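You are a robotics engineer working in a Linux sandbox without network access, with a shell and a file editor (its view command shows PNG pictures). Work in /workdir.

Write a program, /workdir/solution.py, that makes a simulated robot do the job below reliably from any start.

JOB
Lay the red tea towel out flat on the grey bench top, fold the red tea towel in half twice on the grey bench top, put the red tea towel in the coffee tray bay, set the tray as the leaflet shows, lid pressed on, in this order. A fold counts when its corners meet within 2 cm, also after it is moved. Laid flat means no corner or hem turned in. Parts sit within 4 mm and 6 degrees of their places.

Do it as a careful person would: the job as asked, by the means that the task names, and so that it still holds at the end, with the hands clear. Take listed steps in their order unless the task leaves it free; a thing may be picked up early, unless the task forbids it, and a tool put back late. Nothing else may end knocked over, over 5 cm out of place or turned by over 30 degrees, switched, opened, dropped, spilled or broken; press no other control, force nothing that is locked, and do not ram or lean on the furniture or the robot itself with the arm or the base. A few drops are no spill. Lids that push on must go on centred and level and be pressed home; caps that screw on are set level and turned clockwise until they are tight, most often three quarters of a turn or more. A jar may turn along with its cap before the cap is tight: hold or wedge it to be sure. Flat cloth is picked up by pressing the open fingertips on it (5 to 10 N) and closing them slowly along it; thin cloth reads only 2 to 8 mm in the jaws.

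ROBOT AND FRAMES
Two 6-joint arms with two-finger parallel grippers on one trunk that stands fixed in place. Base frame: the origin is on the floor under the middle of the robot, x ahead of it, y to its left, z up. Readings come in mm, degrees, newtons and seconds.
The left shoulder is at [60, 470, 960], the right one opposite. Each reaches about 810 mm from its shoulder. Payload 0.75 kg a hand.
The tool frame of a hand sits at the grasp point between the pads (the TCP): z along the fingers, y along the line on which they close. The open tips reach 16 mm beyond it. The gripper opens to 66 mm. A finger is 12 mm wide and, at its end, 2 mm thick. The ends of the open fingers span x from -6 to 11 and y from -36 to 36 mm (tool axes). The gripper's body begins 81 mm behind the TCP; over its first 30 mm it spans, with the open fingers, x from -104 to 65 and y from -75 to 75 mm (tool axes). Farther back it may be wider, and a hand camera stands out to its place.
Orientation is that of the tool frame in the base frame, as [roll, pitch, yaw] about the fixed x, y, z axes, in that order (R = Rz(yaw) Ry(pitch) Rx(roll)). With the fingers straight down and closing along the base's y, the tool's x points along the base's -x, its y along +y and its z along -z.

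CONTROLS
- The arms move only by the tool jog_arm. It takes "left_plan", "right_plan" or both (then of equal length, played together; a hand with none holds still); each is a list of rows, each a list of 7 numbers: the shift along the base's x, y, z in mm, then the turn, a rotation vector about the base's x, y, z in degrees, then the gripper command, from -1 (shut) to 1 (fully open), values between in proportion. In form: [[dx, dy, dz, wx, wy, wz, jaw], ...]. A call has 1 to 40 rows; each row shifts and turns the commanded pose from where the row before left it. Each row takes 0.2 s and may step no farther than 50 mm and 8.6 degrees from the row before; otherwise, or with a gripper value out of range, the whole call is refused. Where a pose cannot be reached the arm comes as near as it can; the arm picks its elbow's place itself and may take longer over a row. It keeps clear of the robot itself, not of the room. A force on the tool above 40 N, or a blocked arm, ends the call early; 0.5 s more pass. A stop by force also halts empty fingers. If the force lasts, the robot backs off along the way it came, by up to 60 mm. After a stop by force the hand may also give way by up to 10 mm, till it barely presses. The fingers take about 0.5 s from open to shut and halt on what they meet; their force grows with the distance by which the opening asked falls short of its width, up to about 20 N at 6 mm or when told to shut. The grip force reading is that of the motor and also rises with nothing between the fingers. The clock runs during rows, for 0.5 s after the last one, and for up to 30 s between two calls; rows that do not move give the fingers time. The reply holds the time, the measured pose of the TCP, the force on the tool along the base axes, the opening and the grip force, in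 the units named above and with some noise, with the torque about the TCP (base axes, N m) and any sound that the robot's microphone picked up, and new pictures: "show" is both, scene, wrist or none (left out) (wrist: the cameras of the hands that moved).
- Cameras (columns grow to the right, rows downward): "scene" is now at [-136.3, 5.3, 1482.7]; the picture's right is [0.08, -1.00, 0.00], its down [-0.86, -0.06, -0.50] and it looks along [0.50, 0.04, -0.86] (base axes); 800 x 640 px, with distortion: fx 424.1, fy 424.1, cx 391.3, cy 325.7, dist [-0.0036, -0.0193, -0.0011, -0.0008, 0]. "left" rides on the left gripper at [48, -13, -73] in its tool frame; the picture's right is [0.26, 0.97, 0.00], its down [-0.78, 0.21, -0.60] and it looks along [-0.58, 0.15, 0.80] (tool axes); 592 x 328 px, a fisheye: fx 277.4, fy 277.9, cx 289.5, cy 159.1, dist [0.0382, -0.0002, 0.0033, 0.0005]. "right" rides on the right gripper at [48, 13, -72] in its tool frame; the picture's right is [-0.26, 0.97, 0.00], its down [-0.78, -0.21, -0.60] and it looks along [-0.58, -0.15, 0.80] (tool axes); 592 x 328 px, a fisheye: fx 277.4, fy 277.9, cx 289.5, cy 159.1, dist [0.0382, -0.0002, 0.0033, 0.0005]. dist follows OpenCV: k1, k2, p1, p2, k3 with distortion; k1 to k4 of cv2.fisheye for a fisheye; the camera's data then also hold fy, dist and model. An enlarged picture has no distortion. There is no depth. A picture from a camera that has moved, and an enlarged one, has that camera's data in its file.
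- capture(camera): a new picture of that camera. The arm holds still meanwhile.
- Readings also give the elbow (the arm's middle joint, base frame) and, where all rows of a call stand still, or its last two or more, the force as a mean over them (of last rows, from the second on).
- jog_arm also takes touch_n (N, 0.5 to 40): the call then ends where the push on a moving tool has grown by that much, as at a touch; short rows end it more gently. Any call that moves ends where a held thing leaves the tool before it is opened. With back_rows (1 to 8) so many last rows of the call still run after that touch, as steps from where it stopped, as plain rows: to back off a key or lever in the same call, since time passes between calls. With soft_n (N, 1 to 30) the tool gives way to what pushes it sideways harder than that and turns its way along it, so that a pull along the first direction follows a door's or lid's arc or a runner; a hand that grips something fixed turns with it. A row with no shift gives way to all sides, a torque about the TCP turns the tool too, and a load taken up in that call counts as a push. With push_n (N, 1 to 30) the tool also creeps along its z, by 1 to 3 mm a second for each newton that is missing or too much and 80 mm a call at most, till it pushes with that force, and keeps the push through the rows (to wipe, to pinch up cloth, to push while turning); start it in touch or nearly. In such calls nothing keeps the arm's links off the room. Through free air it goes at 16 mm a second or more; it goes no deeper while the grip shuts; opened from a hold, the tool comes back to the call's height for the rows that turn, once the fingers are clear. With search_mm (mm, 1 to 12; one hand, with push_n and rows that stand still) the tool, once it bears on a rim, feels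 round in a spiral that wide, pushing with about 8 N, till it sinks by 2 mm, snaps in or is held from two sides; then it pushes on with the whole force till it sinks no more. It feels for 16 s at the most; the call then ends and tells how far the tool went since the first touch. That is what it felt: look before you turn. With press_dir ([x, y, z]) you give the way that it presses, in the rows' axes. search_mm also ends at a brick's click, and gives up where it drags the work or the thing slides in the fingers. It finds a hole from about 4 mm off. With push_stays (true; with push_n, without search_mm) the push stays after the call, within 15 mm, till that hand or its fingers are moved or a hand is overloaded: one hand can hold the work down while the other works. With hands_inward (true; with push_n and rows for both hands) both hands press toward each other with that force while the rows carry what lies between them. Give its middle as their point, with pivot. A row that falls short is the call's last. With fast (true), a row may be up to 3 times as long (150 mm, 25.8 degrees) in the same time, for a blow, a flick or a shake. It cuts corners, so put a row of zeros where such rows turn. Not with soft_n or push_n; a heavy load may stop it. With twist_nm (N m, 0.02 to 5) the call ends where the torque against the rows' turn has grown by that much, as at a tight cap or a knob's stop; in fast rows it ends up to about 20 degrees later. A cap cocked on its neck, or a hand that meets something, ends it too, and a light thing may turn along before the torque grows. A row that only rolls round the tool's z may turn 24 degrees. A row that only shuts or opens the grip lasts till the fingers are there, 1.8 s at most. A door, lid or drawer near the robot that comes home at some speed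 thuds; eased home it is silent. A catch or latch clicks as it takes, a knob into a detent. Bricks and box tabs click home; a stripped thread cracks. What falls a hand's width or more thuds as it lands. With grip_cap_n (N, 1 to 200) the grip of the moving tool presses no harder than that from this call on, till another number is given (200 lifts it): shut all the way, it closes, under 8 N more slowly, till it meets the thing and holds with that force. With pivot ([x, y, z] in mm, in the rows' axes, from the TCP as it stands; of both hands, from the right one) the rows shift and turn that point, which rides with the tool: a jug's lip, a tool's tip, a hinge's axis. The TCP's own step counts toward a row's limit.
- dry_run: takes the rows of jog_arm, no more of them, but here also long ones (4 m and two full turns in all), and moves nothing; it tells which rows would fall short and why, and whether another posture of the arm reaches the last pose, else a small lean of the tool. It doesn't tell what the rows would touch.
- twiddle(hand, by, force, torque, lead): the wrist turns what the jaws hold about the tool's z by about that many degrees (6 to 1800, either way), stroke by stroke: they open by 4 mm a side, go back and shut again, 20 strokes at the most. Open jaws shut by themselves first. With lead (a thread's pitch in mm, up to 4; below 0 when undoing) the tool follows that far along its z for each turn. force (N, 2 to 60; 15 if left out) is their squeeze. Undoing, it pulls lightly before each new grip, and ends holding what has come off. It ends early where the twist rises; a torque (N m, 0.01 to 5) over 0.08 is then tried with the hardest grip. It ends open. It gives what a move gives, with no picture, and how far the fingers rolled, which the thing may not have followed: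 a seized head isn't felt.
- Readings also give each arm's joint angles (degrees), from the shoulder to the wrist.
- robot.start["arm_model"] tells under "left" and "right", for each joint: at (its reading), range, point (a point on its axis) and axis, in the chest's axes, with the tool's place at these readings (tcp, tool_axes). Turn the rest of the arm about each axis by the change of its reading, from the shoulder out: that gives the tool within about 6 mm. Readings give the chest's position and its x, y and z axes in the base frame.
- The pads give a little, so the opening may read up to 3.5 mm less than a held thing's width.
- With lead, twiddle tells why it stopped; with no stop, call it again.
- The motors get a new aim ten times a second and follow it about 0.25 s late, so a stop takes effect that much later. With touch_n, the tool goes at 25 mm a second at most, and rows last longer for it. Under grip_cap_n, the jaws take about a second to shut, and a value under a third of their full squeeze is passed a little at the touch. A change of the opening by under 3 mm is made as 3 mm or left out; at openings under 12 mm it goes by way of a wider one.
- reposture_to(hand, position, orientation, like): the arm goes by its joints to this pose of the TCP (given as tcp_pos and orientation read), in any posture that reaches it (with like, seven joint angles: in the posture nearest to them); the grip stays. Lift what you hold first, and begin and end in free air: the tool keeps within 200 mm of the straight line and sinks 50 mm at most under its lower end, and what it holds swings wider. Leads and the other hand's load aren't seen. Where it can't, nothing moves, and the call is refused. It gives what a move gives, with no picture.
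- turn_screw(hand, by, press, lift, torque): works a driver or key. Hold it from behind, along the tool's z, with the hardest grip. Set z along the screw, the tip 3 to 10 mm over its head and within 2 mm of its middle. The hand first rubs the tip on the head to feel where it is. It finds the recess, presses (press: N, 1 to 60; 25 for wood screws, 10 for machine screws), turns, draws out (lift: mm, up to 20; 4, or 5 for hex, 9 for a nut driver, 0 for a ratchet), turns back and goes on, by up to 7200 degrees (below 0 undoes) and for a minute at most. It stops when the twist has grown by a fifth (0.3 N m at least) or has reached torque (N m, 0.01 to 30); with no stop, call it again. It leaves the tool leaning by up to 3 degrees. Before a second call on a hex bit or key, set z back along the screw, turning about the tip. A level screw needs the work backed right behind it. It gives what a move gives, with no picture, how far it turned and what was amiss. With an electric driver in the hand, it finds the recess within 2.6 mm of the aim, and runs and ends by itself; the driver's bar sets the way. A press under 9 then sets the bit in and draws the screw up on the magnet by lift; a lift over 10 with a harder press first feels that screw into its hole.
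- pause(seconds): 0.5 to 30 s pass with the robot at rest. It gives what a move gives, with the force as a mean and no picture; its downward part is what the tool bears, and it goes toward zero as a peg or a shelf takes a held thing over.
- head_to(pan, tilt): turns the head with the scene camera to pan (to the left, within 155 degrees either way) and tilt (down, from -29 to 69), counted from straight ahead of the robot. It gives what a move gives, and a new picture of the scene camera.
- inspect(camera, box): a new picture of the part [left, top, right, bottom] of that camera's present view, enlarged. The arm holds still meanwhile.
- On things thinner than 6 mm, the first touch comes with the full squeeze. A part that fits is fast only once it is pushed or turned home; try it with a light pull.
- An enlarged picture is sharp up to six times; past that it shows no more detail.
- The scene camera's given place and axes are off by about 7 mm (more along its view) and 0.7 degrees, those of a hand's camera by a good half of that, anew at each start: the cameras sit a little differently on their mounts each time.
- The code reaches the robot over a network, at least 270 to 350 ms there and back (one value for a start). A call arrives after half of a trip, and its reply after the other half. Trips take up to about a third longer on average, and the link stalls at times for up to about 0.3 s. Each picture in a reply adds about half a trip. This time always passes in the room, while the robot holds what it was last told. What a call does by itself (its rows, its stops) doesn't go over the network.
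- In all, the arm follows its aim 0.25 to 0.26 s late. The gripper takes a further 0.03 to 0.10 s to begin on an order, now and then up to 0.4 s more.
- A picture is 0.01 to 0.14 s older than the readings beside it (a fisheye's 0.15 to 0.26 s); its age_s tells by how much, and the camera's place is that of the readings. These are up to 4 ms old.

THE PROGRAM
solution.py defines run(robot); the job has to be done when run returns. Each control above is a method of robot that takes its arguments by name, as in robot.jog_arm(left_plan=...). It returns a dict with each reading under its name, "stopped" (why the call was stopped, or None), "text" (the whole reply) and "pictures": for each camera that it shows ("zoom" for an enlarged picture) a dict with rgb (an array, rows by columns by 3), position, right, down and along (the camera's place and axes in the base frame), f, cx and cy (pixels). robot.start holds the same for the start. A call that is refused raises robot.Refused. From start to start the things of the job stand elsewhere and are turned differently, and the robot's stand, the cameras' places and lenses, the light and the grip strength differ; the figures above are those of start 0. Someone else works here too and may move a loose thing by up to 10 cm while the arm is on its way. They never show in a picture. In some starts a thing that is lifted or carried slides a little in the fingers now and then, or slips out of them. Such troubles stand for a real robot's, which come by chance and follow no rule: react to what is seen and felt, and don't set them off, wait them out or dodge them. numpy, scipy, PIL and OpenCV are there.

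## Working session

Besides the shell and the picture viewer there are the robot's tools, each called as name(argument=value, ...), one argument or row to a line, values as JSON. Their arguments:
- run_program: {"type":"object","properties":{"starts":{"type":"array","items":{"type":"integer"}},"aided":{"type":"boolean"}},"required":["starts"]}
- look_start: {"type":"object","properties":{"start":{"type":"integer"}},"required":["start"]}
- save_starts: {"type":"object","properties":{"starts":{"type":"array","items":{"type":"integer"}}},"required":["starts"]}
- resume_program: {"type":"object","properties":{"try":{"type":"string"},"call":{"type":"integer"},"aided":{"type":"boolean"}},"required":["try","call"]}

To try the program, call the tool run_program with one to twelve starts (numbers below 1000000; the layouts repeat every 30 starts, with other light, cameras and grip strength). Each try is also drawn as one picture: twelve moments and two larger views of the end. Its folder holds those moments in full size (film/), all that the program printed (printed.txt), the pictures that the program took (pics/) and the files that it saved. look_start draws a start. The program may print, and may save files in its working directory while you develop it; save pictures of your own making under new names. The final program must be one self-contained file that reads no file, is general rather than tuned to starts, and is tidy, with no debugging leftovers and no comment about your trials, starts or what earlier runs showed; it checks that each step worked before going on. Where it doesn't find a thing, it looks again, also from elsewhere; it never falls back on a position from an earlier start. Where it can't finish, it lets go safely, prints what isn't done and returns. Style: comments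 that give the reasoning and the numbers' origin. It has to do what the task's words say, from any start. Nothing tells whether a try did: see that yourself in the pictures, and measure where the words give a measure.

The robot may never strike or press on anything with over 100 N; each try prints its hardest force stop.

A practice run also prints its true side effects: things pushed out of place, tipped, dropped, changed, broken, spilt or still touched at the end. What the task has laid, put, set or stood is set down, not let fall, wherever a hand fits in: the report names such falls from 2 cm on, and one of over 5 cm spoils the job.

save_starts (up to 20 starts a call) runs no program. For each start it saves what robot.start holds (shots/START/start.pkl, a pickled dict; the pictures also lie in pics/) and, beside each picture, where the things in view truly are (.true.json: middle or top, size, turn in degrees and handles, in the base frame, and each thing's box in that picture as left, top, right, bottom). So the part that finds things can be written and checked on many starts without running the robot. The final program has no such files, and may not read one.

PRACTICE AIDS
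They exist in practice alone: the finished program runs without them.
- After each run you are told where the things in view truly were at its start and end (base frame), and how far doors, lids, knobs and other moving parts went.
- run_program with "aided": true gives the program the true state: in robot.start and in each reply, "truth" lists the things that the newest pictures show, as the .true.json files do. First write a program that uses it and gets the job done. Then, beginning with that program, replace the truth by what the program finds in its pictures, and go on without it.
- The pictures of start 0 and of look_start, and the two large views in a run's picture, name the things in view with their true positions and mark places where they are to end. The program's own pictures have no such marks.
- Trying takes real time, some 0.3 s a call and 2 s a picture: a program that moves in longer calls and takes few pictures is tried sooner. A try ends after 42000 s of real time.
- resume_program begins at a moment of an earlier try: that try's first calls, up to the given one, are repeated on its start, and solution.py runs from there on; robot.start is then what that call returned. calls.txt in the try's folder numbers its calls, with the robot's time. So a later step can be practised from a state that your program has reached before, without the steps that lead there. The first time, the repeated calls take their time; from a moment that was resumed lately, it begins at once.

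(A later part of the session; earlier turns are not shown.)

```bash
cd /workdir && cat dev/core.py dev/see.py
```

```text
import copy

import cv2
import numpy as np
from scipy import ndimage
from scipy.optimize import least_squares, linear_sum_assignment
from scipy.spatial import cKDTree
from scipy.spatial.transform import Rotation

# ---------------------------------------------------------------------------
# Geometry (mm, degrees, base frame)
# ---------------------------------------------------------------------------

UP = np.array([0.0, 0.0, 1.0])


def vec(*a):
    return np.array(a, float)


def unit(v):
    v = np.asarray(v, float)
    return v / (np.linalg.norm(v) + 1e-12)


def flat(v):
    return vec(v[0], v[1], 0)


def at_height(p, z):
    return vec(p[0], p[1], z)


def dist(a, b):
    """Distance as seen from above."""
    return float(np.hypot(a[0] - b[0], a[1] - b[1]))


def heading(v):
    return float(np.degrees(np.arctan2(v[1], v[0])))


def toward(deg):
    return vec(np.cos(np.radians(deg)), np.sin(np.radians(deg)), 0)


def wrap(deg):
    return (deg + 180) % 360 - 180


def turn(axis, deg):
    return Rotation.from_rotvec(unit(axis) * deg, degrees=True).as_matrix()


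def about_y(deg):
    return turn([0, 1, 0], deg)


def about_z(deg):
    return turn(UP, deg)


def rotation_vector(R):
    return Rotation.from_matrix(R).as_rotvec(degrees=True)


def between(R0, R1, t):
    return Rotation.from_rotvec(rotation_vector(R1 @ R0.T) * t, degrees=True).as_matrix() @ R0


def down(camera_side):
    """Fingers straight down, the hand camera (tool x) toward the given heading."""
    return about_z(camera_side + 180) @ about_y(180)


def leaning(R, way, deg):
    """R with the fingertips swung toward the horizontal direction `way`."""
    return turn(np.cross(flat(way), UP), deg) @ R


# ---------------------------------------------------------------------------
# Cameras
# ---------------------------------------------------------------------------

class View:
    """One picture with the geometry of the camera that took it."""

    def __init__(self, pic):
        self.rgb = np.ascontiguousarray(pic["rgb"])
        self.position = np.array(pic["position"], float)
        self.axes = np.column_stack([pic["right"], pic["down"], pic["along"]]).astype(float)
        self.f = vec(pic["f"], pic.get("fy", pic["f"]))
        self.centre = vec(pic["cx"], pic["cy"])
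        self.k = np.array(pic.get("dist", np.zeros(5)), float)
        self.fisheye = pic.get("model") == "fisheye"

    def corrected(self, error):
        """The same picture from a camera shifted (mm) and turned (degrees) about its own axes."""
        view = copy.copy(self)
        view.position = self.position + self.axes @ error[:3]
        view.axes = self.axes @ Rotation.from_rotvec(error[3:], degrees=True).as_matrix()
        return view

    def _bend(self, xy):
        x, y = xy[..., 0], xy[..., 1]
        k1, k2, p1, p2, k3 = self.k
        r2 = x * x + y * y
        s = 1 + r2 * (k1 + r2 * (k2 + r2 * k3))
        return np.stack([x * s + 2 * p1 * x * y + p2 * (r2 + 2 * x * x),
                         y * s + p1 * (r2 + 2 * y * y) + 2 * p2 * x * y], -1)

    def _spread(self, t):
        return 1 + sum(k * t ** (2 * i + 2) for i, k in enumerate(self.k))

    def pixel(self, points):
        d = (np.asarray(points, float) - self.position) @ self.axes
        if self.fisheye:
            r = np.hypot(d[..., 0], d[..., 1]) + 1e-9
            t = np.arctan2(r, d[..., 2])
            xy = d[..., :2] * (t * self._spread(t) / r)[..., None]
        else:
            xy = self._bend(d[..., :2] / np.maximum(d[..., 2:], 1e-3))
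        return self.centre + self.f * xy

    def ray(self, uv):
        seen = (np.asarray(uv, float) - self.centre) / self.f
        if self.fisheye:
            r = np.linalg.norm(seen, axis=-1, keepdims=True) + 1e-9
            t = r
            for _ in range(6):
                t = r / self._spread(t)
            d = np.concatenate([seen / r * np.sin(t), np.cos(t)], -1)
        else:
            xy = seen
            for _ in range(6):
                xy = xy + seen - self._bend(xy)
            d = np.concatenate([xy, np.ones_like(xy[..., :1])], -1)
            d /= np.linalg.norm(d, axis=-1, keepdims=True)
        return d @ self.axes.T

    def on_level(self, uv, z):
        d = self.ray(uv)
        return self.position + d * ((z - self.position[2]) / np.minimum(d[..., 2], -1e-3))[..., None]


# ---------------------------------------------------------------------------
# Arms
# ---------------------------------------------------------------------------

# Link lengths and the upper arm's crank, as robot.start["arm_model"] gives them.
UPPER_ARM, FOREARM, HAND, CRANK = 305.9, 300.0, 200.0, 11.31
TIP = 16.0          # the fingertips reach this far beyond the TCP
TIPS = vec(4, 0, TIP)
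# Outline of a finger's end as its camera sees it (tool axes, y from the jaw's face), measured in a hand picture.
FINGER = np.array([[13.2, 8.5, -4], [9, 1, TIP], [9, 0.3, TIP], [-1, 0.3, TIP], [-5.4, 0.3, -9]])
FULL_WIDTH = 66.0
# Half the play that friction leaves between aim and reading in waist, shoulder and elbow.
PLAY = vec(0.25, 0.58, 0.48)
# The joints' stiffness in N mm per degree, which matches how the force grows when the hand presses.
STIFFNESS = vec(750, 4600, 4000, 175, 650, 175)


class Arm:
    """One arm. Every move is planned from the measured pose, with the joints' play taken up."""

    def __init__(self, bot, name):
        self.bot, self.name = bot, name
        self.side = 1 if name == "left" else -1
        self.shoulder = vec(60, 470 * self.side, 960)
        self.slack = np.zeros(3)    # the side of its play on which each joint rests, -1 to 1
        self.strain = np.zeros(6)   # how far each joint's command lies beyond it while the hand bears on something
        self.jaw = 1.0 if self.width > 30 else -1.0
        self.camera_error = np.zeros(6)

    p = property(lambda self: np.array(self.bot.now[self.name + "_tcp_pos"], float))
    R = property(lambda self: Rotation.from_euler("xyz", self.bot.now[self.name + "_orientation"], degrees=True).as_matrix())
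    tips = property(lambda self: self.p + self.R @ TIPS)
    width = property(lambda self: self.bot.now[self.name + "_gripper_width"])
    force = property(lambda self: np.array(self.bot.now[self.name + "_ft_force"], float))

    def bearing(self, p):
        return heading(flat(p) - self.shoulder)

    def radial(self, p, pitch, roll=0):
        """The tool in the arm's own plane: pitch 0 is level, 90 down; roll 0 has the camera below."""
        return about_z(self.bearing(p)) @ about_y(90 + pitch) @ about_z(roll)

    def joints(self, p, R):
        """Waist, shoulder, elbow, forearm roll, wrist pitch and wrist roll for a pose."""
        w = p - HAND * R[:, 2] - self.shoulder
        d = min(np.linalg.norm(w), UPPER_ARM + FOREARM - 0.01)
        lift = np.degrees(np.arccos((UPPER_ARM ** 2 + d * d - FOREARM ** 2) / (2 * UPPER_ARM * d)))
        bend = np.degrees(np.arccos((d * d - UPPER_ARM ** 2 - FOREARM ** 2) / (2 * UPPER_ARM * FOREARM)))
        waist = heading(w)
        shoulder = np.degrees(np.arctan2(np.hypot(w[0], w[1]), w[2])) - lift - CRANK
        M = (about_z(waist) @ about_y(shoulder + bend + CRANK)).T @ R
        pitch, roll = np.degrees(np.arccos(np.clip(M[2, 2], -1, 1))), heading(M[:, 2])
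        N = (about_z(roll) @ about_y(pitch)).T @ M
        return vec(waist, shoulder, bend + CRANK, roll, pitch, heading(N[:, 0]))

    def pose(self, q):
        waist = about_z(q[0])
        fore = waist @ about_y(q[1] + q[2])
        R = fore @ about_z(q[3]) @ about_y(q[4]) @ about_z(q[5])
        upper = waist @ about_y(q[1] + CRANK)
        return self.shoulder + UPPER_ARM * upper[:, 2] + FOREARM * fore[:, 2] + HAND * R[:, 2], R

    def reaches(self, p, R):
        """True with a few degrees in hand at the shoulder (70), elbow and wrist (126, 175) limits."""
        q = self.joints(p, R)
        return q[1] < 66 and q[2] > 28 and abs(q[3]) < 168 and 8 < q[4] < 121 and abs(q[5]) < 168

    def _aim(self, p, R):
        """The command that brings the arm to rest at a pose, given its sag and its play."""
        q = self.joints(p, R) + self.strain
        q[:3] += vec(0, -0.0022 * dist(p, self.shoulder), -0.5) + PLAY * self.slack
        return self.pose(q)

    def aims(self, way):
        """Commands for the present pose and for each (p, R) of a way."""
        p0, R0 = self.p, self.R
        out = [self._aim(p0, R0)]
        self.strain = np.zeros(6)
        for p, R in way:
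            p, R = np.asarray(p, float), R0 if R is None else R
            t = 1 - min(1.0, 15 / (np.linalg.norm(p - p0) + 1e-6))
            change = (self.joints(p, R) - self.joints(p0 + (p - p0) * t, between(R0, R, t)))[:3]
            self.slack = np.where(np.abs(change) > 0.09, np.sign(change), self.slack)
            out.append(self._aim(p, R))
            p0, R0 = p, R
        return out

    def arc(self, p, R, n=8, start=None):
        """Waypoints along which all joints turn evenly, so that the wrist never flips."""
        q0, q1 = self.joints(*(start or (self.p, self.R))), self.joints(p, R)
        return [self.pose(q0 + (q1 - q0) * t) for t in np.linspace(0, 1, n + 1)[1:]]

    def move(self, *way, **how):
        return self.bot.move({self: way}, **how)

    def go(self, p, R=None, **how):
        return self.move((p, R), **how)

    def bear(self, p, R, **how):
        """Aim at a pose below a surface: the soft arm then presses with 0.5 to 1.3 N for each mm."""
        reply = self.go(p, R, **how)
        if not reply["stopped"]:
            self.strain = self.joints(p, R) - self.joints(self.p, self.R)
        return reply

    def load(self, force):
        """Press with the fingertips by so much more. Each joint takes up just its share, so they do not skid."""
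        q = self.joints(self.p, self.R)
        levers = np.array([(p + R @ TIPS - self.tips) / np.radians(0.1) for p, R in map(self.pose, q + 0.1 * np.eye(6))])
        p0, R0 = self.pose(q + self.strain)
        self.strain = self.strain + levers @ force / STIFFNESS
        p1, R1 = self.pose(q + self.strain)
        if self.rows([[*(p1 - p0) / 3, *rotation_vector(R1 @ R0.T) / 3, self.jaw]] * 3 + still(self, 3))["stopped"]:
            self.strain = np.zeros(6)
        return self.strain.any()

    def settle(self, p, R, within=1.5, tries=4, **how):
        """Go to a pose and correct until the reading agrees with it."""
        for _ in range(tries):
            self.go(p, R, **how)
            if np.linalg.norm(self.p - p) < within:
                break

    def rows(self, rows, **options):
        return self.bot.rows({self: rows}, **options)

    def grip(self, width, **options):
        return self.rows([[0, 0, 0, 0, 0, 0, jaw_for(width)]], **options)

    def swing(self, p, R, **how):
        return self.move(*self.arc(p, R), **how)

    def look(self):
        return View(self.bot.call("capture", camera=self.name)["pictures"][self.name]).corrected(self.camera_error)

    def calibrate(self):
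        """Find the open fingertips in the hand's picture and put its camera right by them.

        The fingers are dark, so this needs something lighter behind them; it tells whether that was so."""
        view = View(self.bot.call("capture", camera=self.name)["pictures"][self.name])
        light = np.log(cv2.GaussianBlur(view.rgb.max(2).astype(np.float32), (0, 0), 0.7) + 10)
        points, seen, search = [], [], 26
        for side in (-1, 1):
            outline = self.p + ((FINGER + [0, self.width / 2, 0]) * [1, side, 1]) @ self.R.T
            uv = view.pixel(outline)
            left, top = origin = np.floor(uv.min(0)).astype(int) - 5
            columns, rows = np.ceil(uv.max(0)).astype(int) + 6 - origin
            edge = np.zeros((rows, columns), np.float32)
            for a, b in zip(uv[:-1], uv[1:]):
                outward = 1.5 * side * unit([a[1] - b[1], b[0] - a[0]])
                for point in np.linspace(a, b, 2 * int(np.linalg.norm(b - a)) + 2):
                    for sign in (1, -1):
                        edge[tuple(np.round(point + sign * outward - origin).astype(int)[::-1])] += sign
            window = light[top - search:top + rows + search, left - search:left + columns + search]
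            _, contrast, _, at = cv2.minMaxLoc(cv2.matchTemplate(window, edge / edge.clip(0).sum(), cv2.TM_CCORR))
            if contrast < 0.4:
                return False
            points.append(outline[2])
            seen.append(uv[2] + at - search)
        likely = vec(2.5, 2.5, 4, 0.35, 0.35, 0.35)     # the size of the mount's errors, as specified
        self.camera_error = least_squares(
            lambda e: np.concatenate([(view.corrected(e).pixel(points) - seen).ravel(), e / likely]), np.zeros(6)).x
        return True


def still(arm, n):
    return [[0, 0, 0, 0, 0, 0, arm.jaw]] * n


def jaw_for(width):
    return float(np.clip(2 * width / FULL_WIDTH - 1, -1, 1))


class Bot:
    """The robot with its latest readings."""

    def __init__(self, robot):
        self.robot = robot
        self.now = dict(robot.start)
        self.scene = View(robot.start["pictures"]["scene"]) if "scene" in robot.start.get("pictures", {}) else None
        self.scene_error = np.zeros(6)
        self.left, self.right = Arm(self, "left"), Arm(self, "right")

    def call(self, control, **arguments):
        reply = getattr(self.robot, control)(**arguments)
        self.now.update(reply)
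        if "scene" in reply.get("pictures", {}):
            self.scene = View(reply["pictures"]["scene"]).corrected(self.scene_error)
        return reply

    def rows(self, plans, **options):
        for arm, rows in plans.items():
            arm.jaw = rows[-1][6]
        return self.call("jog_arm", **{arm.name + "_plan": np.array(rows, float).tolist() for arm, rows in plans.items()},
                         **options)

    def move(self, ways, step=35, twist=7.5, width=None, **options):
        """Move one arm or both in step through their waypoints; `step` is mm per 0.2 s row."""
        aims = {arm: arm.aims(way) for arm, way in ways.items()}
        plans = {arm: [] for arm in ways}
        for i in range(len(next(iter(ways.values())))):
            legs = {arm: np.concatenate([a[i + 1][0] - a[i][0], rotation_vector(a[i + 1][1] @ a[i][1].T)])
                    for arm, a in aims.items()}
            n = int(np.ceil(max(max(np.linalg.norm(leg[:3]) / step, np.linalg.norm(leg[3:]) / twist, 1)
                                for leg in legs.values())))
            for arm, leg in legs.items():
                if width is not None:
                    arm.jaw = jaw_for(width)
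                plans[arm] += [(leg / n).tolist() + [arm.jaw]] * n
        for first in range(0, len(next(iter(plans.values()))), 40):
            reply = self.rows({arm: rows[first:first + 40] for arm, rows in plans.items()}, **options)
            if reply["stopped"]:
                break
        return reply

    def zoom(self, point, size):
        """An enlarged picture, `size` scene pixels wide, around a point."""
        rows, columns = self.scene.rgb.shape[:2]
        half = np.minimum(vec(size, 0.8 * size), vec(columns, rows)) / 2
        middle = np.clip(self.scene.pixel(point), half, vec(columns, rows) - half)
        box = [int(a) for a in (*(middle - half), *(middle + half))]
        return View(self.call("inspect", camera="scene", box=box)["pictures"]["zoom"]).corrected(self.scene_error)


# ---------------------------------------------------------------------------
# Seeing the towel
# ---------------------------------------------------------------------------

# The towel's size when it lies flat, measured in the head's picture.
LENGTH, WIDTH = 392.0, 295.0


class Undone(Exception):
    """A step did not come out as it should."""


def red(view):
    """Red cloth: green and blue both far under red and close to each other, unlike wood."""
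    r, g, b = np.moveaxis(cv2.GaussianBlur(view.rgb, (0, 0), 0.8).astype(np.float32) + 4, -1, 0)
    mask = (r - g > 0.17 * r) & (np.abs(g - b) < 0.33 * (r - g)) & (r > 35)
    return cv2.morphologyEx(mask.astype(np.uint8), cv2.MORPH_OPEN, np.ones((3, 3), np.uint8))


def votes(view):
    """1 on cloth, -1 on bare bench, 0 where the dark fingers hide which it is."""
    cloth, light = red(view), view.rgb.max(2)
    bare = (light > 0.4 * np.percentile(light, 90)) & (cloth == 0)
    return cloth.astype(np.float32) - cv2.erode(bare.astype(np.uint8), np.ones((3, 3), np.uint8))


def sample(view, image, points):
    uv = view.pixel(points).astype(np.float32)
    return cv2.remap(image, uv[..., 0], uv[..., 1], cv2.INTER_LINEAR)


def grid(origin, u, v, rows, columns):
    """Points a millimetre apart, so many to either side of an origin along two directions."""
    a, b = np.mgrid[-rows:rows + 1, -columns:columns + 1]
    return origin + a[..., None] * u + b[..., None] * v


def outlines(mask, least=150):
    """Outlines of the patches of a mask, the largest first."""
    found = cv2.findContours(mask, cv2.RETR_EXTERNAL, cv2.CHAIN_APPROX_NONE)[0]
    return [c[:, 0].astype(float) for c in sorted(found, key=cv2.contourArea, reverse=True)
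            if cv2.contourArea(c) >= least]


def meet(origins, rays):
    """The point nearest to some rays, and by how much the farthest of them misses it."""
    across = [np.eye(3) - np.outer(d, d) for d in rays]
    point = np.linalg.solve(sum(across), sum(A @ o for A, o in zip(across, origins)))
    return point, max(np.linalg.norm(A @ (point - o)) for A, o in zip(across, origins))


def hanging_outline(view, plumb):
    """The outline of the hanging towel, on the upright plane through `plumb` that faces the camera."""
    facing = unit(flat(plumb - view.position))
    for outline in outlines(red(view)):
        d = view.ray(outline)
        points = view.position + d * ((plumb - view.position) @ facing / np.maximum(d @ facing, 0.05))[:, None]
        if np.hypot(*(points - plumb)[:, :2].T).min() < 90:
            return points
    raise Undone("the hanging towel is not in sight")


def lowest(points):
    return points[points[:, 2] < points[:, 2].min() + 1].mean(0)


class Corner:
    """A vertex of the towel's outline with the directions of the two edges that leave it."""

    def __init__(self, ring, i):
        self.tip, self.legs, middles = ring[i], [], []
        for way in (1, -1):
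            leg = ring[(i + way * np.arange(5, 28)) % len(ring)]
            along = np.linalg.svd(leg - leg.mean(0))[2][0]
            self.legs.append(along * np.sign(along @ (leg[-1] - leg[0])))
            middles.append(leg.mean(0))
        self.angle = float(np.degrees(np.arccos(np.clip(self.legs[0] @ self.legs[1], -1, 1))))
        self.point = meet(middles, self.legs)[0] if 40 < self.angle < 140 else self.tip
        self.blunt = dist(self.point, self.tip)


class Spread:
    """The towel as it lies on the bench: its outline, a point every 2 mm, and the corners of that."""

    def __init__(self, view):
        self.view = view
        patches = [view.on_level(outline, BENCH + 2) for outline in outlines(red(view))]
        patches = [p for p in patches if (abs(np.median(p, 0)[:2] - (480, 100)) < (330, 700)).all()]
        if not patches:
            raise Undone("the towel is not in sight on the bench")
        outline = ndimage.gaussian_filter1d(patches[0], 1.5, axis=0, mode="wrap")
        run = np.concatenate([[0], np.cumsum(np.linalg.norm(np.diff(outline, axis=0), axis=1))])
        ring = np.column_stack([np.interp(np.arange(0, run[-1], 2), run, outline[:, k]) for k in range(3)])
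        area = cv2.contourArea(ring[:, :2].astype(np.float32), oriented=True)
        self.ring, self.area = ring if area > 0 else ring[::-1], abs(area)
        back, on = self.ring - np.roll(self.ring, 12, 0), np.roll(self.ring, -12, 0) - self.ring
        bend = np.degrees(np.arctan2(np.cross(back, on)[:, 2], (back * on).sum(1)))
        sharpest = (bend == ndimage.maximum_filter1d(bend, 25, mode="wrap")) & (bend > 35)
        self.corners = [Corner(self.ring, i) for i in np.flatnonzero(sharpest)]

    def depth(self, point):
        """How far a point lies inside the outline."""
        return cv2.pointPolygonTest(self.ring[:, :2].astype(np.float32), (float(point[0]), float(point[1])), True)

    def quad(self, ahead=0):
        """The corners near left, near right, far left and far right, looking along a heading."""
        if len(self.corners) < 4:
            raise Undone("the towel does not show four corners")
        return [max(self.corners, key=lambda c: c.point @ toward(ahead + off)) for off in (135, -135, 45, -45)]


class Hem:
    """Where to pinch a hem: `along` mm from its corner, the inner finger `depth` mm onto the cloth."""

    eye, sweep, push, rise, leeway = 14, 1, 6, 30, None

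    def __init__(self, corner, leg, other_leg, along=22, depth=24):
        self.corner, self.leg, self.other_leg = flat(corner), unit(flat(leg)), unit(flat(other_leg))
        self.inward = np.cross(UP, self.leg) * np.sign(np.cross(UP, self.leg) @ self.other_leg)
        self.along, self.depth = along, depth
        self.shift = np.zeros(3)    # from where the head saw it to where the hand does

    width = property(lambda self: self.depth + 13)
    spot = property(lambda self: self.corner + self.along * self.leg + (self.depth - self.width / 2) * self.inward)
    grasp = property(lambda self: self.corner + self.along * self.leg + self.depth * self.inward)

    def align(self, view, reach, level=lambda p: BENCH + 2):
        """Move the corner to where a picture shows it; `level` gives the bench's height in that camera's frame."""
        wedge = grid(self.corner, self.leg, self.other_leg, 80, 80)
        off = grid(np.zeros(2), vec(1, 0), vec(0, 1), 80, 80)
        seen = sample(view, votes(view), wedge + np.multiply.outer(level(wedge), UP))
        gain = seen[::-1, ::-1].cumsum(0).cumsum(1)[::-1, ::-1] - 0.1 * (off * off).sum(-1)
        best = np.unravel_index(np.argmax(np.where(abs(off).max(-1) <= reach, gain, -np.inf)), gain.shape)
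        shift = wedge[best] - self.corner
        self.corner, self.shift = wedge[best], self.shift + shift
        return shift

    def to_crease(self, view):
        """How far inward from the corner the cloth ends, as it shows against the bench."""
        band = grid(self.corner + 40 * self.leg + 200 * self.inward + (BENCH + 2) * UP, self.inward, self.leg, 100, 15)
        return 100 + int(np.argmax(sample(view, votes(view), band).sum(1).cumsum()))


class Patch(Hem):
    """Where to pinch with both fingers on the cloth, which needs no aim."""

    def __init__(self, spot, closing):
        super().__init__(spot - 17 * closing, np.cross(UP, closing), closing, 0, 47)

    def align(self, view, reach, level=None):
        return np.zeros(3)


class Ridge(Hem):
    """Where to pinch up the line that halves the cloth: `along` mm in from where that line meets the edge."""

    eye, sweep, push, rise, leeway, width = 85, 0, 9, 22, 1.5, 50
    spot = property(lambda self: self.corner + self.along * self.leg)

    def __init__(self, end, into, across, length, along=22):
        super().__init__(end, into, across, along)
        self.half = int(length / 2)

    def align(self, view, reach, level=lambda p: BENCH + 2):
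        """From high up the whole edge and both ends of the cloth show, from low down the edge between the fingers."""
        seen, high = votes(view), view.position[2] > BENCH + 135

        def profile(origin, way, across, length, breadth):
            band = grid(origin, way, across, length, breadth)
            return sample(view, seen, band + np.multiply.outer(level(band), UP)).sum(1).cumsum()

        def edge(yaw):
            run = profile(self.corner, about_z(yaw) @ self.leg, about_z(yaw) @ self.inward, reach, self.half - 20 if high else 20)
            return run[-1] - 2 * run.min(), yaw, np.argmin(run) + 0.5 - reach
        _, yaw, inside = max(map(edge, np.arange(-8, 8.1, 0.5) if high else [0]))
        self.leg, self.inward = about_z(yaw) @ self.leg, about_z(yaw) @ self.inward
        shift = inside * self.leg; ends=0
        if high:
            run = profile(self.corner + shift + 40 * self.leg, self.inward, self.leg, self.half + 45, 25)
            doubt = 0.2 * np.arange(-45, 46) ** 2
            ends = np.argmin(run[:91] + doubt) - 44.5, np.argmax(run[-91:] - doubt) - 44.5
            shift = shift + np.clip(np.mean(ends), -reach, reach) * self.inward
        self.corner, self.shift = self.corner + shift, self.shift + shift; L('      edge',inside,'yaw',yaw,'ends',np.array(ends))
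        return shift


def creases(view, points):
    """How plainly an edge runs along the rows of a grid of points, 0 to 1. A hem shows as a thin line even on cloth."""
    strip = sample(view, np.log(view.rgb.astype(np.float32) + 10), points)
    step = np.linalg.norm(ndimage.gaussian_filter(strip, (2.5, 1, 0), order=(0, 1, 0)), axis=2)
    return np.clip((step / np.median(step) - 2) / 3, 0, 1)


def hem_shows(view, start, way, length):
    """How much of a hem can be followed from a corner, 0 to 1."""
    seen = creases(view, grid(start + length / 2 * way, way, np.cross(UP, way), length // 2, 50))[::4]
    best = -0.3 * abs(np.arange(-50, 51.0))
    for row in seen:
        best = row + np.maximum(best, ndimage.maximum_filter1d(best, 3) - 0.15)
    return best.max() / len(seen)


def find_end(view, guess, ahead, width, reach=70):
    """The middle of a free end of the cloth and the heading in which it points, found by its three edges."""
    seen, half = votes(view), int(width / 2)
    a, b = np.mgrid[-55:56, -half - 10:half + 11]
    outside = np.maximum(a, abs(b) - width / 2)
    template = np.where(abs(outside) < 10, -np.sign(outside), 0).astype(np.float32)

    def match(ahead):
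        u, v = toward(ahead), toward(ahead + 90)
        plan = sample(view, seen, grid(at_height(guess, BENCH + 2), u, v, 55 + reach, half + 10 + reach))
        _, score, _, (j, i) = cv2.minMaxLoc(cv2.matchTemplate(plan, template, cv2.TM_CCORR))
        return score / abs(template).sum(), flat(guess) + (i - reach) * u + (j - reach) * v, ahead
    score, end, ahead = max(map(match, ahead + np.arange(-24, 25)), key=lambda found: found[0]); L('   end %.2f'%score,end[:2],'%.0f'%ahead,'guess off',(end-guess)[:2])
    if score < 0.3:
        raise Undone("the towel's far end does not lie flat")
    return end, ahead


class Piece:
    """The folded towel as the head sees it: the least rectangle round it, lengthwise along about a heading."""

    def __init__(self, spread, ahead):
        def extent(ahead):
            return np.percentile(spread.ring @ about_z(ahead)[:, :2], (3, 97), axis=0)
        self.spread = spread
        self.ahead = min(ahead + np.arange(-40, 40, 0.5), key=lambda ahead: np.ptp(extent(ahead), axis=0).prod())
        self.u, self.v = toward(self.ahead), toward(self.ahead + 90)
        self.length, self.width = np.ptp(extent(self.ahead), axis=0)
        self.middle = extent(self.ahead).mean(0) @ (self.u, self.v); L('   piece',self.middle[:2],'%.0f  %.0f x %.0f fill %.3f'%(self.ahead,self.length,self.width,spread.area/self.length/self.width))
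```

```bash
cd /workdir && cat dev/cloth.py dev/spread.py
```

```text
# ---------------------------------------------------------------------------
# Handling cloth
# ---------------------------------------------------------------------------

AHEAD = vec(1, 0, 0)


def pressing(newtons):
    return dict(push_n=newtons, press_dir=[0, 0, -1])


def holding(arm):
    """Empty jaws shut to 0.0 mm, or stop short of that with no force. One layer of cloth reads 1 to 2 mm."""
    return arm.jaw < -0.9 and arm.width > 0.3 and arm.bot.now[arm.name + "_grasp_force"] > 0.8


def keep(*arms):
    if not all(map(holding, arms)):
        L('   widths',[a.width for a in arms])
        raise Undone("the towel left the fingers")


def travel(arm, p, R, height=880):
    """A way to a pose: straight up to a height that clears everything on the bench, across, and down."""
    start = at_height(arm.p, max(arm.p[2], height)), arm.R
    return [start, *arm.arc(at_height(p, max(p[2], height)), R, start=start), (p, R)]


def reaching(arm, tips, R):
    """The pose with the fingertips at a point, swung outward from R only as far as the reach demands."""
    for lean in range(0, 60, 3):
        Q = leaning(R, toward(arm.bearing(tips)), lean)
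        roll = arm.joints(tips - Q @ TIPS, Q)[5]
        Q = Q @ about_z(np.clip(roll, -165, 165) - roll)
        if arm.reaches(tips - Q @ TIPS, Q):
            break
    return tips - Q @ TIPS, Q


def upright(arm, spot, closing, tilts=(-9, 6), side=None):
    """Fingers closing along a level direction, leaning about it only as far as the reach demands."""
    if side is None:
        side = max(heading(closing) + vec(90, -90), key=lambda side: abs(wrap(side - arm.bearing(spot))))
    outward = toward(side) * np.sign(toward(side) @ (spot - arm.shoulder))
    for lean in range(0, 46, 3):
        R = leaning(down(side), outward, lean)
        if all(arm.reaches(at_height(spot, BENCH - 4) - TIP * R[:, 2], leaning(R, closing, tilt)) for tilt in tilts):
            return R
    raise Undone("it lies out of reach")


def park(bot, *arms):
    """Take hands to the sides, out of the head's view."""
    ways = {}
    for arm in arms:
        p = vec(300, 680 * arm.side, 1040)
        ways[arm] = travel(arm, p, arm.radial(p, 90, np.clip(arm.joints(arm.p, arm.R)[5], -90, 90)), 900)
    bot.move(ways, step=48, twist=8.4)


def try_pinch(bot, hems, Rs, thick, bias):
    Rs, skid, touch, plans = dict(Rs), {}, {}, {}

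    def over(arm, height, tilt=0):
        R = leaning(Rs[arm], hems[arm].inward, tilt)
        return at_height(hems[arm].spot - skid.get(arm, 0), height) - R @ TIPS, R

    def aim(arm, reach):
        slope = Rs[arm][2, 1] * flat(Rs[arm][:, 1])
        return hems[arm].align(arm.look(), reach, lambda p: touch[arm] + (p - arm.tips) @ slope)
    bot.move({arm: travel(arm, *over(arm, BENCH + max(45, hem.eye), -9), 880 if dist(arm.tips, hem.spot) > 50 else 0)
              for arm, hem in hems.items()}, width=FULL_WIDTH, step=45)
    for arm, hem in hems.items():
        arm.calibrate()
        was = heading(hem.leg)
        hem.f=hem.align(arm.look(), 32)
        Rs[arm] = about_z(heading(hem.leg) - was) @ Rs[arm]
    for arm, hem in hems.items():
        # The hand's true lean is off by some degrees, and a finger that hovers catches nothing. So it lands
        # on its inner finger and rolls over until the torque tells that the outer one bears too.
        arm.move(over(arm, BENCH + 25, -9), over(arm, BENCH + 13, -9), step=12, width=hem.width + 6)
        arm.rows(still(arm, 6), **pressing(6))
        arm.rows([[0, 0, 0, *(0.8 * np.cross(hem.inward, UP)), arm.jaw]] * 23, twist_nm=0.15, **pressing(6))
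        hem.lv=rotation_vector(arm.R@Rs[arm].T)@np.cross(hem.inward,UP)
        Rs[arm], touch[arm] = arm.R, arm.tips[2]
        arm.move((arm.p + 20 * UP, None), over(arm, touch[arm] + hem.eye), step=12, width=hem.width)
    for arm, hem in hems.items():
        f=aim(arm, 25); o=[]
        if hem.eye > 14:
            arm.go(*over(arm, touch[arm] + 14), step=15)
            aim(arm, 12)
            skid[arm] = 3.5 * toward(arm.bearing(arm.tips))   # the soft arm slides outward as it presses
        for last in (False, False, True):
            arm.settle(*over(arm, touch[arm] + 6), step=8)
            if not hem.leeway:
                break
            arm.rows(still(arm, 8), **pressing(hem.push))
            aim(arm, 8)
            miss = flat(arm.tips) - hem.spot; o+=['%.1f/%.1f'%(miss@hem.leg,miss@hem.inward)]
            if last or abs(miss @ hem.leg) < hem.leeway and abs(miss @ hem.inward) < 4:
                break
            skid[arm] += miss
            arm.go(arm.p + 14 * UP, step=8)
        L('    ',arm.name[0],'shift',hem.f[:2],f[:2],'level %.1f z %.0f'%(hem.lv,touch[arm]),*o)
        # Closing, the hand follows so that the inner finger keeps its place, and rolls to keep the outer one down.
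        widths = np.append(np.linspace(arm.width, 12, 7), [0, 0, 0])
        rolls = np.diff(np.degrees(thick / np.maximum(widths, 14))) + bias * (np.arange(9) == 0)
        plans[arm] = still(arm, 8) + [[*(hem.sweep * less / 2 * hem.inward), *(roll * np.cross(hem.inward, UP)), jaw_for(width)]
                                      for less, roll, width in zip(-np.diff(widths), rolls, widths[1:])]
    L(_n[0],'CLOSE')
    bot.rows(plans, **pressing(max(hem.push for hem in hems.values())))
    bot.move({arm: [(arm.p + hem.rise * UP, None)] for arm, hem in hems.items()}, step=8); [held(a,hems[a]) for a in hems]


def pinch(bot, hems, Rs=None, thick=0.2, bias=0.0, tries=3):
    """Pinch the cloth, {arm: Hem}, and raise it a little. A hand that comes up empty tries again further in."""
    Rs = Rs or {arm: upright(arm, hem.spot, hem.inward) for arm, hem in hems.items()}
    for _ in range(tries):
        try_pinch(bot, hems, Rs, thick, bias)
        hems = {arm: hem for arm, hem in hems.items() if not holding(arm)}
        if not hems:
            return
        for hem in hems.values():
            hem.depth += 4
    raise Undone("the cloth could not be pinched")


class Pair:
    """Both hands on one edge of the towel, moved as one."""

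    def __init__(self, bot, span, Rs):
        """`Rs` are the hands' orientations for when the edge runs from right to left."""
        self.bot, self.span, self.Rs, self.arms = bot, span, Rs, (bot.left, bot.right)

    def pose(self, arm, tips, ahead, lean):
        return reaching(arm, tips, leaning(about_z(ahead) @ self.Rs[arm], toward(ahead), lean))

    def go(self, *way, **how):
        """Waypoints are (the middle between the fingertips, the heading square to the edge, the lean along it)."""
        self.bot.move({arm: [self.pose(arm, middle + arm.side * self.span / 2 * toward(ahead + 90), ahead, lean)
                             for middle, ahead, lean in way] for arm in self.arms}, **how)
        keep(*self.arms)


def drag(bot, paths):
    """Slide the towel under the shut fingertips, {arm: ten points}. Its layers cling to each other more than to the bench."""
    def pose(arm, p, z):
        return reaching(arm, at_height(p, z), leaning(down(arm.bearing(p) + 180), toward(arm.bearing(p)), 12))
    bot.move({arm: travel(arm, *pose(arm, path[0], BENCH + 40)) for arm, path in paths.items()}, width=0, step=45)
    bot.move({arm: [pose(arm, path[0], BENCH + 12)] for arm, path in paths.items()}, step=10)
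    bot.rows({arm: still(arm, 8) for arm in paths}, **pressing(3))
    for k in (1, 4, 7):
        bot.move({arm: [pose(arm, p, arm.tips[2]) for p in path[k:k + 3]] for arm, path in paths.items()}, step=4, **pressing(3))
    bot.move({arm: [(arm.p + 45 * UP, None)] for arm in paths}, step=12)
    park(bot, *paths)


def comb_out(bot, arms, way, length):
    """Open just enough to let the cloth run, and stroke its edge flat in leaving."""
    bot.move({arm: [(arm.p, None)] for arm in arms}, width=16)
    bot.call("pause", seconds=0.5)
    bot.move({arm: [reaching(arm, arm.tips + step, arm.R) for step in
                    (0.45 * length * way - 6 * UP, length * way - 8 * UP, length * way + 30 * UP)] for arm in arms}, step=8)


def hang(bot, holder, twist):
    """Hold the towel up so that its lowest corner is at a handy height, and return about where that is."""
    def hold(z):
        p = vec(350, 30 * holder.side, z)
        holder.swing(p, about_z(twist * holder.side) @ holder.radial(p, (1400 - z) * 0.18), step=25)
        bot.call("pause", seconds=1)
        keep(holder)
    hold(1400)
    below = holder.p[2] - neck(bot.zoom(at_height(holder.p, 1120), 440), holder.p)[2]
    hold(np.clip(1150 + below, 1340, 1480))
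    return at_height(holder.p, max(holder.p[2] - below, 1020))


def catch_pose(arm, p):
    return about_z(-20 * arm.side) @ arm.radial(p, -25, 180)


def wait_pose(arm):
    p = at_height(arm.shoulder + 420 * toward(-38 * arm.side), 1150)
    return p, catch_pose(arm, p)


def neck(view, near):
    """The middle of the hanging towel 20 mm above its lowest point, on the upright plane through `near`."""
    points = hanging_outline(view, near)
    low, across = lowest(points), np.cross(UP, unit(flat(near - view.position)))
    band = (points[(np.abs(points[:, 2] - low[2] - 20) < 3) & (np.hypot(*(points - low)[:, :2].T) < 60)] - low) @ across
    return low + 20 * UP + across * (band.min(initial=20) + band.max(initial=-20)) / 2


def catch(bot, arm, holder, twist, deeper):
    """Take the lowest corner of the hanging towel. Returns how far below the holder it hung, or 0."""
    spot = hang(bot, holder, twist)
    plumb = holder.p; z0=spot[2]
    R = catch_pose(arm, spot)
    ahead = unit(flat(R[:, 2]))
    across = np.cross(UP, ahead)
    # The hand's true place is centimetres off up here, so it goes by its own camera: four looks from
    # side to side, of which only those count that show the corner between the fingers.
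    origins, rays = [], []; miss=0
    for k in range(9):
        arm.go(spot - 110 * ahead + (0, 25, -42, 42)[len(rays)] * across - 30 * UP, R, width=FULL_WIDTH)
        view = arm.look()
        seen = neck(view, spot)
        if abs((view.position + 95 * unit(seen - view.position) - arm.p) @ R[:, 1]) < 27 and abs(seen[2] - spot[2]) < 45:
            origins.append(view.position)
            rays.append(unit(seen - view.position))
            seen, miss = meet(origins, rays) if len(rays) > 1 else (seen, 0)
        spot = np.clip(seen, at_height(plumb - 130, 990), plumb + (130, 130, -90))
        if len(rays) == 4:
            break
    arm.go(spot - 50 * ahead - 42 * UP, R)
    grasp = neck(arm.look(), spot) + deeper * ahead
    arm.move((grasp - 45 * UP - 30 * ahead, R), (grasp - 45 * UP, R), (grasp - 15 * UP, R), step=20)
    arm.go(grasp, R, step=8)
    arm.grip(0); arm.look(); C=corners(bot); L(_n[0],'  catch',arm.name[0],'z0 %.0f'%z0,spot,'k %d miss %.1f len %.0f w %.1f'%(k,miss,plumb[2]-spot[2],arm.width),'true d',np.sort(np.linalg.norm(C-holder.p,axis=1)).round(),np.linalg.norm(C-arm.p,axis=1).min().round())
    if holding(arm):
        return plumb[2] - spot[2]
    arm.grip(FULL_WIDTH)
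    arm.go(spot - 110 * ahead - 50 * UP, R)
    return 0


def hand_over(bot, holder, taker):
    """The holder lets go, beside the other hand so that the towel falls clear of it."""
    high, low = vec(360, 110 * holder.side, 1300), vec(360, 110 * taker.side, 1200)
    bot.move({holder: holder.arc(high, holder.radial(high, 30)), taker: taker.arc(low, taker.radial(low, 35, 60 * taker.side))})
    holder.grip(FULL_WIDTH)
    holder.go(holder.p - 90 * toward(holder.bearing(high)))
    p = vec(380, 60 * taker.side, 1320)
    taker.swing(p, taker.radial(p, 20))
# ---------------------------------------------------------------------------
# The work place
# ---------------------------------------------------------------------------

class Site:
    """The tray, the leaflet, and the patch of bench where the towel is worked.

    Both hands reach the bench only where the tray stands, so the tray goes to the left for that time."""

    def __init__(self, bot):
        self.bot = bot
        park(bot, bot.left, bot.right)
        bot.call("head_to", pan=-5, tilt=50)
        edges = Edges(bot.scene)
        tray, merit = search(edges, TRAY_EDGES, lattice(range(330, 560, 8), range(-250, 150, 8), range(-8, 9, 4)), [5, 5, 2])
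        self.home = self.tray = calibrate_scene(bot, tray)
        bot.call("head_to", pan=8, tilt=47)
        self.leaflet, merit = search(Edges(bot.scene), LEAFLET_EDGES, self.home * (1, 1, 0)
                                     + lattice(range(130, 330, 8), range(-220, 60, 8), range(-12, 13, 3)), [5, 5, 2])
        x, y, _ = self.home
        self.edge = x - 150 - self.bench_beyond(vec(x - 150, y + 100, BENCH), -AHEAD)
        self.aside = y + np.clip(self.bench_beyond(vec(x + 170, y + 300, BENCH), toward(90)) + 120, 400, 545)
        # The near hem lies where the hands clear the platform, and the far one keeps off the leaflet's foot.
        self.near = max(self.edge + 25, min(290, self.leaflet[0] - 50 - WIDTH))
        self.middle = float(np.clip(0, y + 35, self.aside - 185 - LENGTH / 2 - 30))
        L('site',self.home,self.leaflet,'%.2f edge %.0f aside %.0f near %.0f middle %.0f'%(merit,self.edge,self.aside-y,self.near,self.middle))

    def bench_beyond(self, start, way):
        """How far the pale bench top shows from a point on it in a direction."""
        view = self.bot.scene
        band = grid(start + 300 * way, way, np.cross(UP, way), 300, 60)
        light = np.percentile(sample(view, view.rgb.min(2).astype(np.float32), band), 80, axis=1)
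        return float(np.count_nonzero(light > 0.62 * np.percentile(light[:200], 90)))

    def towel(self):
        """The towel as the head sees it: first anywhere on the bench, then enlarged."""
        self.bot.call("capture", camera="scene")
        ring = Spread(self.bot.scene).ring
        pixels = self.bot.scene.pixel(ring)
        return Spread(self.bot.zoom((ring.min(0) + ring.max(0)) / 2, (np.ptp(pixels, axis=0) * (1, 1.25)).max() + 60))

    def pull_tray(self, arm, wall, y):
        """Draw the tray along by the left (1) or the right (-1) wall until its middle is at y. Pushed, it would slew."""
        start = at_height(placed(vec(0, 182.5 * wall, 0), self.tray), 757)
        end = vec(self.home[0], y + 182.5 * wall, 759)
        def pose(tips):
            R = upright(arm, tips, toward(90), [0], 180)
            return tips - R @ TIPS, R
        arm.move(*travel(arm, *pose(start + 45 * UP)), width=56, step=45)
        arm.settle(*pose(start + 25 * UP), within=3, tries=2)
        arm.go(*pose(start), step=12)
        arm.grip(0, grip_cap_n=200); w=arm.width
        if arm.width > 3:
            arm.move(*[pose(tips) for tips in np.linspace(start, end, 7)[1:]], step=20)
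            self.tray = vec(self.home[0], arm.tips[1] - 182.5 * wall, 0)
        arm.grip(24)
        arm.go(arm.p + 45 * UP, step=15); L(_n[0],'  tray w',w,self.tray)

    def see_tray(self):
        self.bot.call("head_to", pan=8 + 25 * (self.tray[1] > 200), tilt=47)
        self.tray, m = find_tray(self.bot, self.tray); L('   tray seen',self.tray,'%.2f'%m)

    is_clear = property(lambda self: self.tray[1] > self.aside - 35)

    def clear(self):
        """Take the tray aside."""
        for _ in range(4):
            if self.is_clear:
                return
            self.pull_tray(self.bot.left, 1, self.aside)
            park(self.bot, self.bot.left)
            self.see_tray()
            self.bot.call("head_to", pan=8, tilt=47)
        raise Undone("the tray would not slide aside")


# ---------------------------------------------------------------------------
# Laying the towel out
# ---------------------------------------------------------------------------

def pick_up(bot, site):
    """Pinch the towel wherever it lies. Returns the hand that holds it."""
    for attempt in range(6):
        heap = site.towel()
        spots = heap.ring.mean(0) + RANDOM.normal(0, 25 + 10 * attempt, (30, 3)) * (1, 1, 0)
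        spot = max(spots, key=lambda p: min(heap.depth(p), 45) - 0.2 * dist(p, (400, p[1])))
        arm = bot.left if spot[1] > -40 else bot.right
        try:
            pinch(bot, {arm: Patch(spot, toward(arm.bearing(spot) + 90 + (0, 35, -35)[attempt % 3]))}, thick=2, tries=1)
            return arm
        except Undone:
            arm.grip(FULL_WIDTH)
            park(bot, arm)
    raise Undone("the towel could not be picked up")


def take_diagonal(bot, site, holder):
    """Get two opposite corners into the hands. What hangs lowest is a corner, and from there the opposite one."""
    holder.go(*reaching(holder, at_height(holder.tips, max(holder.tips[2], 1020)), holder.R), step=25)
    p = vec(380, np.clip(holder.p[1], -60, 280), 1350)
    holder.swing(p, holder.radial(p, 10), step=30)
    keep(holder)
    for _ in range(6):
        taker = bot.right if holder is bot.left else bot.left
        if holder is bot.right:
            site.clear()
        taker.swing(*wait_pose(taker), step=45, width=FULL_WIDTH)
        for twist, deeper in ((0, -4), (22, 6), (-20, -14), (10, 0)):
            length = catch(bot, taker, holder, twist, deeper)
            if length:
                break
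        else:
            break
        if length > LENGTH - 5 and site.is_clear:
            return
        hand_over(bot, holder, taker)
        holder = taker
    raise Undone("two opposite corners could not be caught")


def lay_triangle(bot, site):
    """Stretch the diagonal and lay it down, both halves trailing."""
    arms = bot.left, bot.right
    x, y = max(site.near, 290), max(site.middle, site.home[1] + 75)
    ways = {arm: vec(350, y + 130 * arm.side, 1200) for arm in arms}
    bot.move({arm: arm.arc(p, arm.radial(p, 25, -125 * arm.side)) for arm, p in ways.items()}, step=25)
    pair = Pair(bot, 455, {arm: down(-90 * arm.side) for arm in arms})
    bot.move({arm: arm.arc(*pair.pose(arm, vec(x + 30, y + 160 * arm.side, 1085), 0, 25)) for arm in arms}, step=25)
    pair.go((vec(x + 30, y, 1085), 0, 25), step=12); bot.zoom(vec(x+30,y,980),400)
    pair.go(*[(vec(x + dx, y, BENCH + z), 0, 25) for dx, z in ((-20, 250), (20, 200), (115, 115), (235, 35))], step=20)
    pair.span = 425     # let go under tension, the cloth would spring back in a heap
    pair.go((vec(x + 255, y, BENCH + 28), 0, 25), step=10)


def let_go(bot, arm):
    arm.grip(40)
    arm.move((arm.p + vec(0, 30 * arm.side, 10), None), (arm.p + vec(0, 30 * arm.side, 80), None))
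    park(bot, arm)


def take_long_hem(bot, site):
    """Each tip of the triangle shares a long hem with the farther hand. The other hand takes the uppermost tip."""
    triangle, choices = site.towel(), []; pt(bot,'triangle')
    for tip in triangle.corners:
        keeper, arm = sorted((bot.left, bot.right), key=lambda arm: -dist(arm.tips, tip.point))
        legs = sorted(tip.legs, key=lambda leg: -leg @ (keeper.tips - tip.point))
        if 60 < tip.angle < 120 and tip.point[0] < keeper.tips[0] - 110 and 0.72 < dist(keeper.tips, tip.point) / LENGTH < 1.05:
            choices.append((hem_shows(triangle.view, tip.point, legs[0], 230), keeper, arm, Hem(tip.point, *legs, depth=26))); L('   tip',tip.point[:2],'ang %.0f blunt %.0f d %.0f shows %.2f'%(tip.angle,tip.blunt,dist(keeper.tips,tip.point),choices[-1][0]))
    shows, keeper, arm, hem = max(choices, key=lambda choice: choice[0], default=(0, None, None, None))
    if shows < 0.7:
        raise Undone("no tip of the triangle lies free")
    let_go(bot, arm)
    pinch(bot, {arm: hem})
    return Pair(bot, LENGTH - hem.along - 10, {either: down(90 * arm.side) for either in (arm, keeper)})


def lay_sheet(bot, site, pair):
    """Hang the towel from its long hem and draw it down onto the bench, away from the robot.

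    The way starts shallow, which bends the bottom hem back before it bears weight and could tuck under."""
    hang, span = WIDTH - 24, pair.span
    def at(x, z, lean=15):
        return vec(site.near + x, site.middle, BENCH + z), 0, lean
    pair.span = span - 25
    pair.go(at(60, hang + 70), step=25)
    pair.span = span
    pair.go(at(-20, hang + 50), step=15); bot.zoom(vec(site.near-20,site.middle,920),400)
    pair.go(at(-63, hang + 30), at(-63, hang + 14), step=12)
    bot.call("pause", seconds=1)
    pair.go(at(40, hang - 32), at(hang - 22, 30, 10), at(hang - 4, 20, 10), step=15); bot.zoom(vec(430,site.middle,740),300)
    comb_out(bot, pair.arms, AHEAD, 36)
    park(bot, *pair.arms)


def flaws(sheet):
    """By how many mm the outline falls short of a flat towel's, at its worst corner or side."""
    a, b, c, d = corners = sheet.quad()
    sides = [LENGTH - dist(a.point, b.point), LENGTH - dist(c.point, d.point), WIDTH - dist(a.point, c.point), WIDTH - dist(b.point, d.point)]
    L('   sides short',np.array(sides),'blunt',np.array([k.blunt for k in corners]),'ang',np.array([k.angle for k in corners]).round(),'area %.3f'%(sheet.area/LENGTH/WIDTH),len(sheet.corners))
    return max(*sides, *[1.25 * k.blunt for k in corners], 350 * (1 - sheet.area / LENGTH / WIDTH))


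def take_near_hem(bot, sheet):
    """Pinch the near long hem at both of its corners."""
    a, b, _, _ = sheet.quad()
    if dist(a.point, b.point) < LENGTH - 60 or abs(heading(a.point - b.point) - 90) > 25:
        raise Undone("the near hem does not lie free")
    hems = {arm: Hem(c.point, *sorted(c.legs, key=lambda leg: leg[0]), along=22 + max(0, c.blunt - 5))
            for arm, c in ((bot.left, a), (bot.right, b))}
    pinch(bot, hems)
    return Pair(bot, LENGTH - 2 - sum(hem.along for hem in hems.values()), {arm: down(90 * arm.side) for arm in hems}), hems


def one_hand(bot):
    """After a mishap: free all hands but one that still holds the towel, and return that one."""
    holder = max((arm for arm in (bot.left, bot.right) if holding(arm)), key=lambda arm: RANDOM.random(), default=None)
    for arm in (bot.left, bot.right):
        if arm is not holder:
            let_go(bot, arm)
    return holder


def lay_flat(bot, site, holder=None):
    """Laying by the near hem turns the towel over, so what was creased in the fingers then hangs free."""
    take_diagonal(bot, site, holder or pick_up(bot, site)); L(_n[0],'DIAGONAL',bot.now['clock'])
    lay_triangle(bot, site); L(_n[0],'TRIANGLE')
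    pair = take_long_hem(bot, site); L(_n[0],'LONG HEM')
    for _ in range(4):
        lay_sheet(bot, site, pair)
        sheet = site.towel(); pt(bot,'SHEET')
        if flaws(sheet) < 15:
            return sheet
        pair, _ = take_near_hem(bot, sheet); L(_n[0],'NEAR HEM')
    raise Undone("the towel does not lie flat")
```

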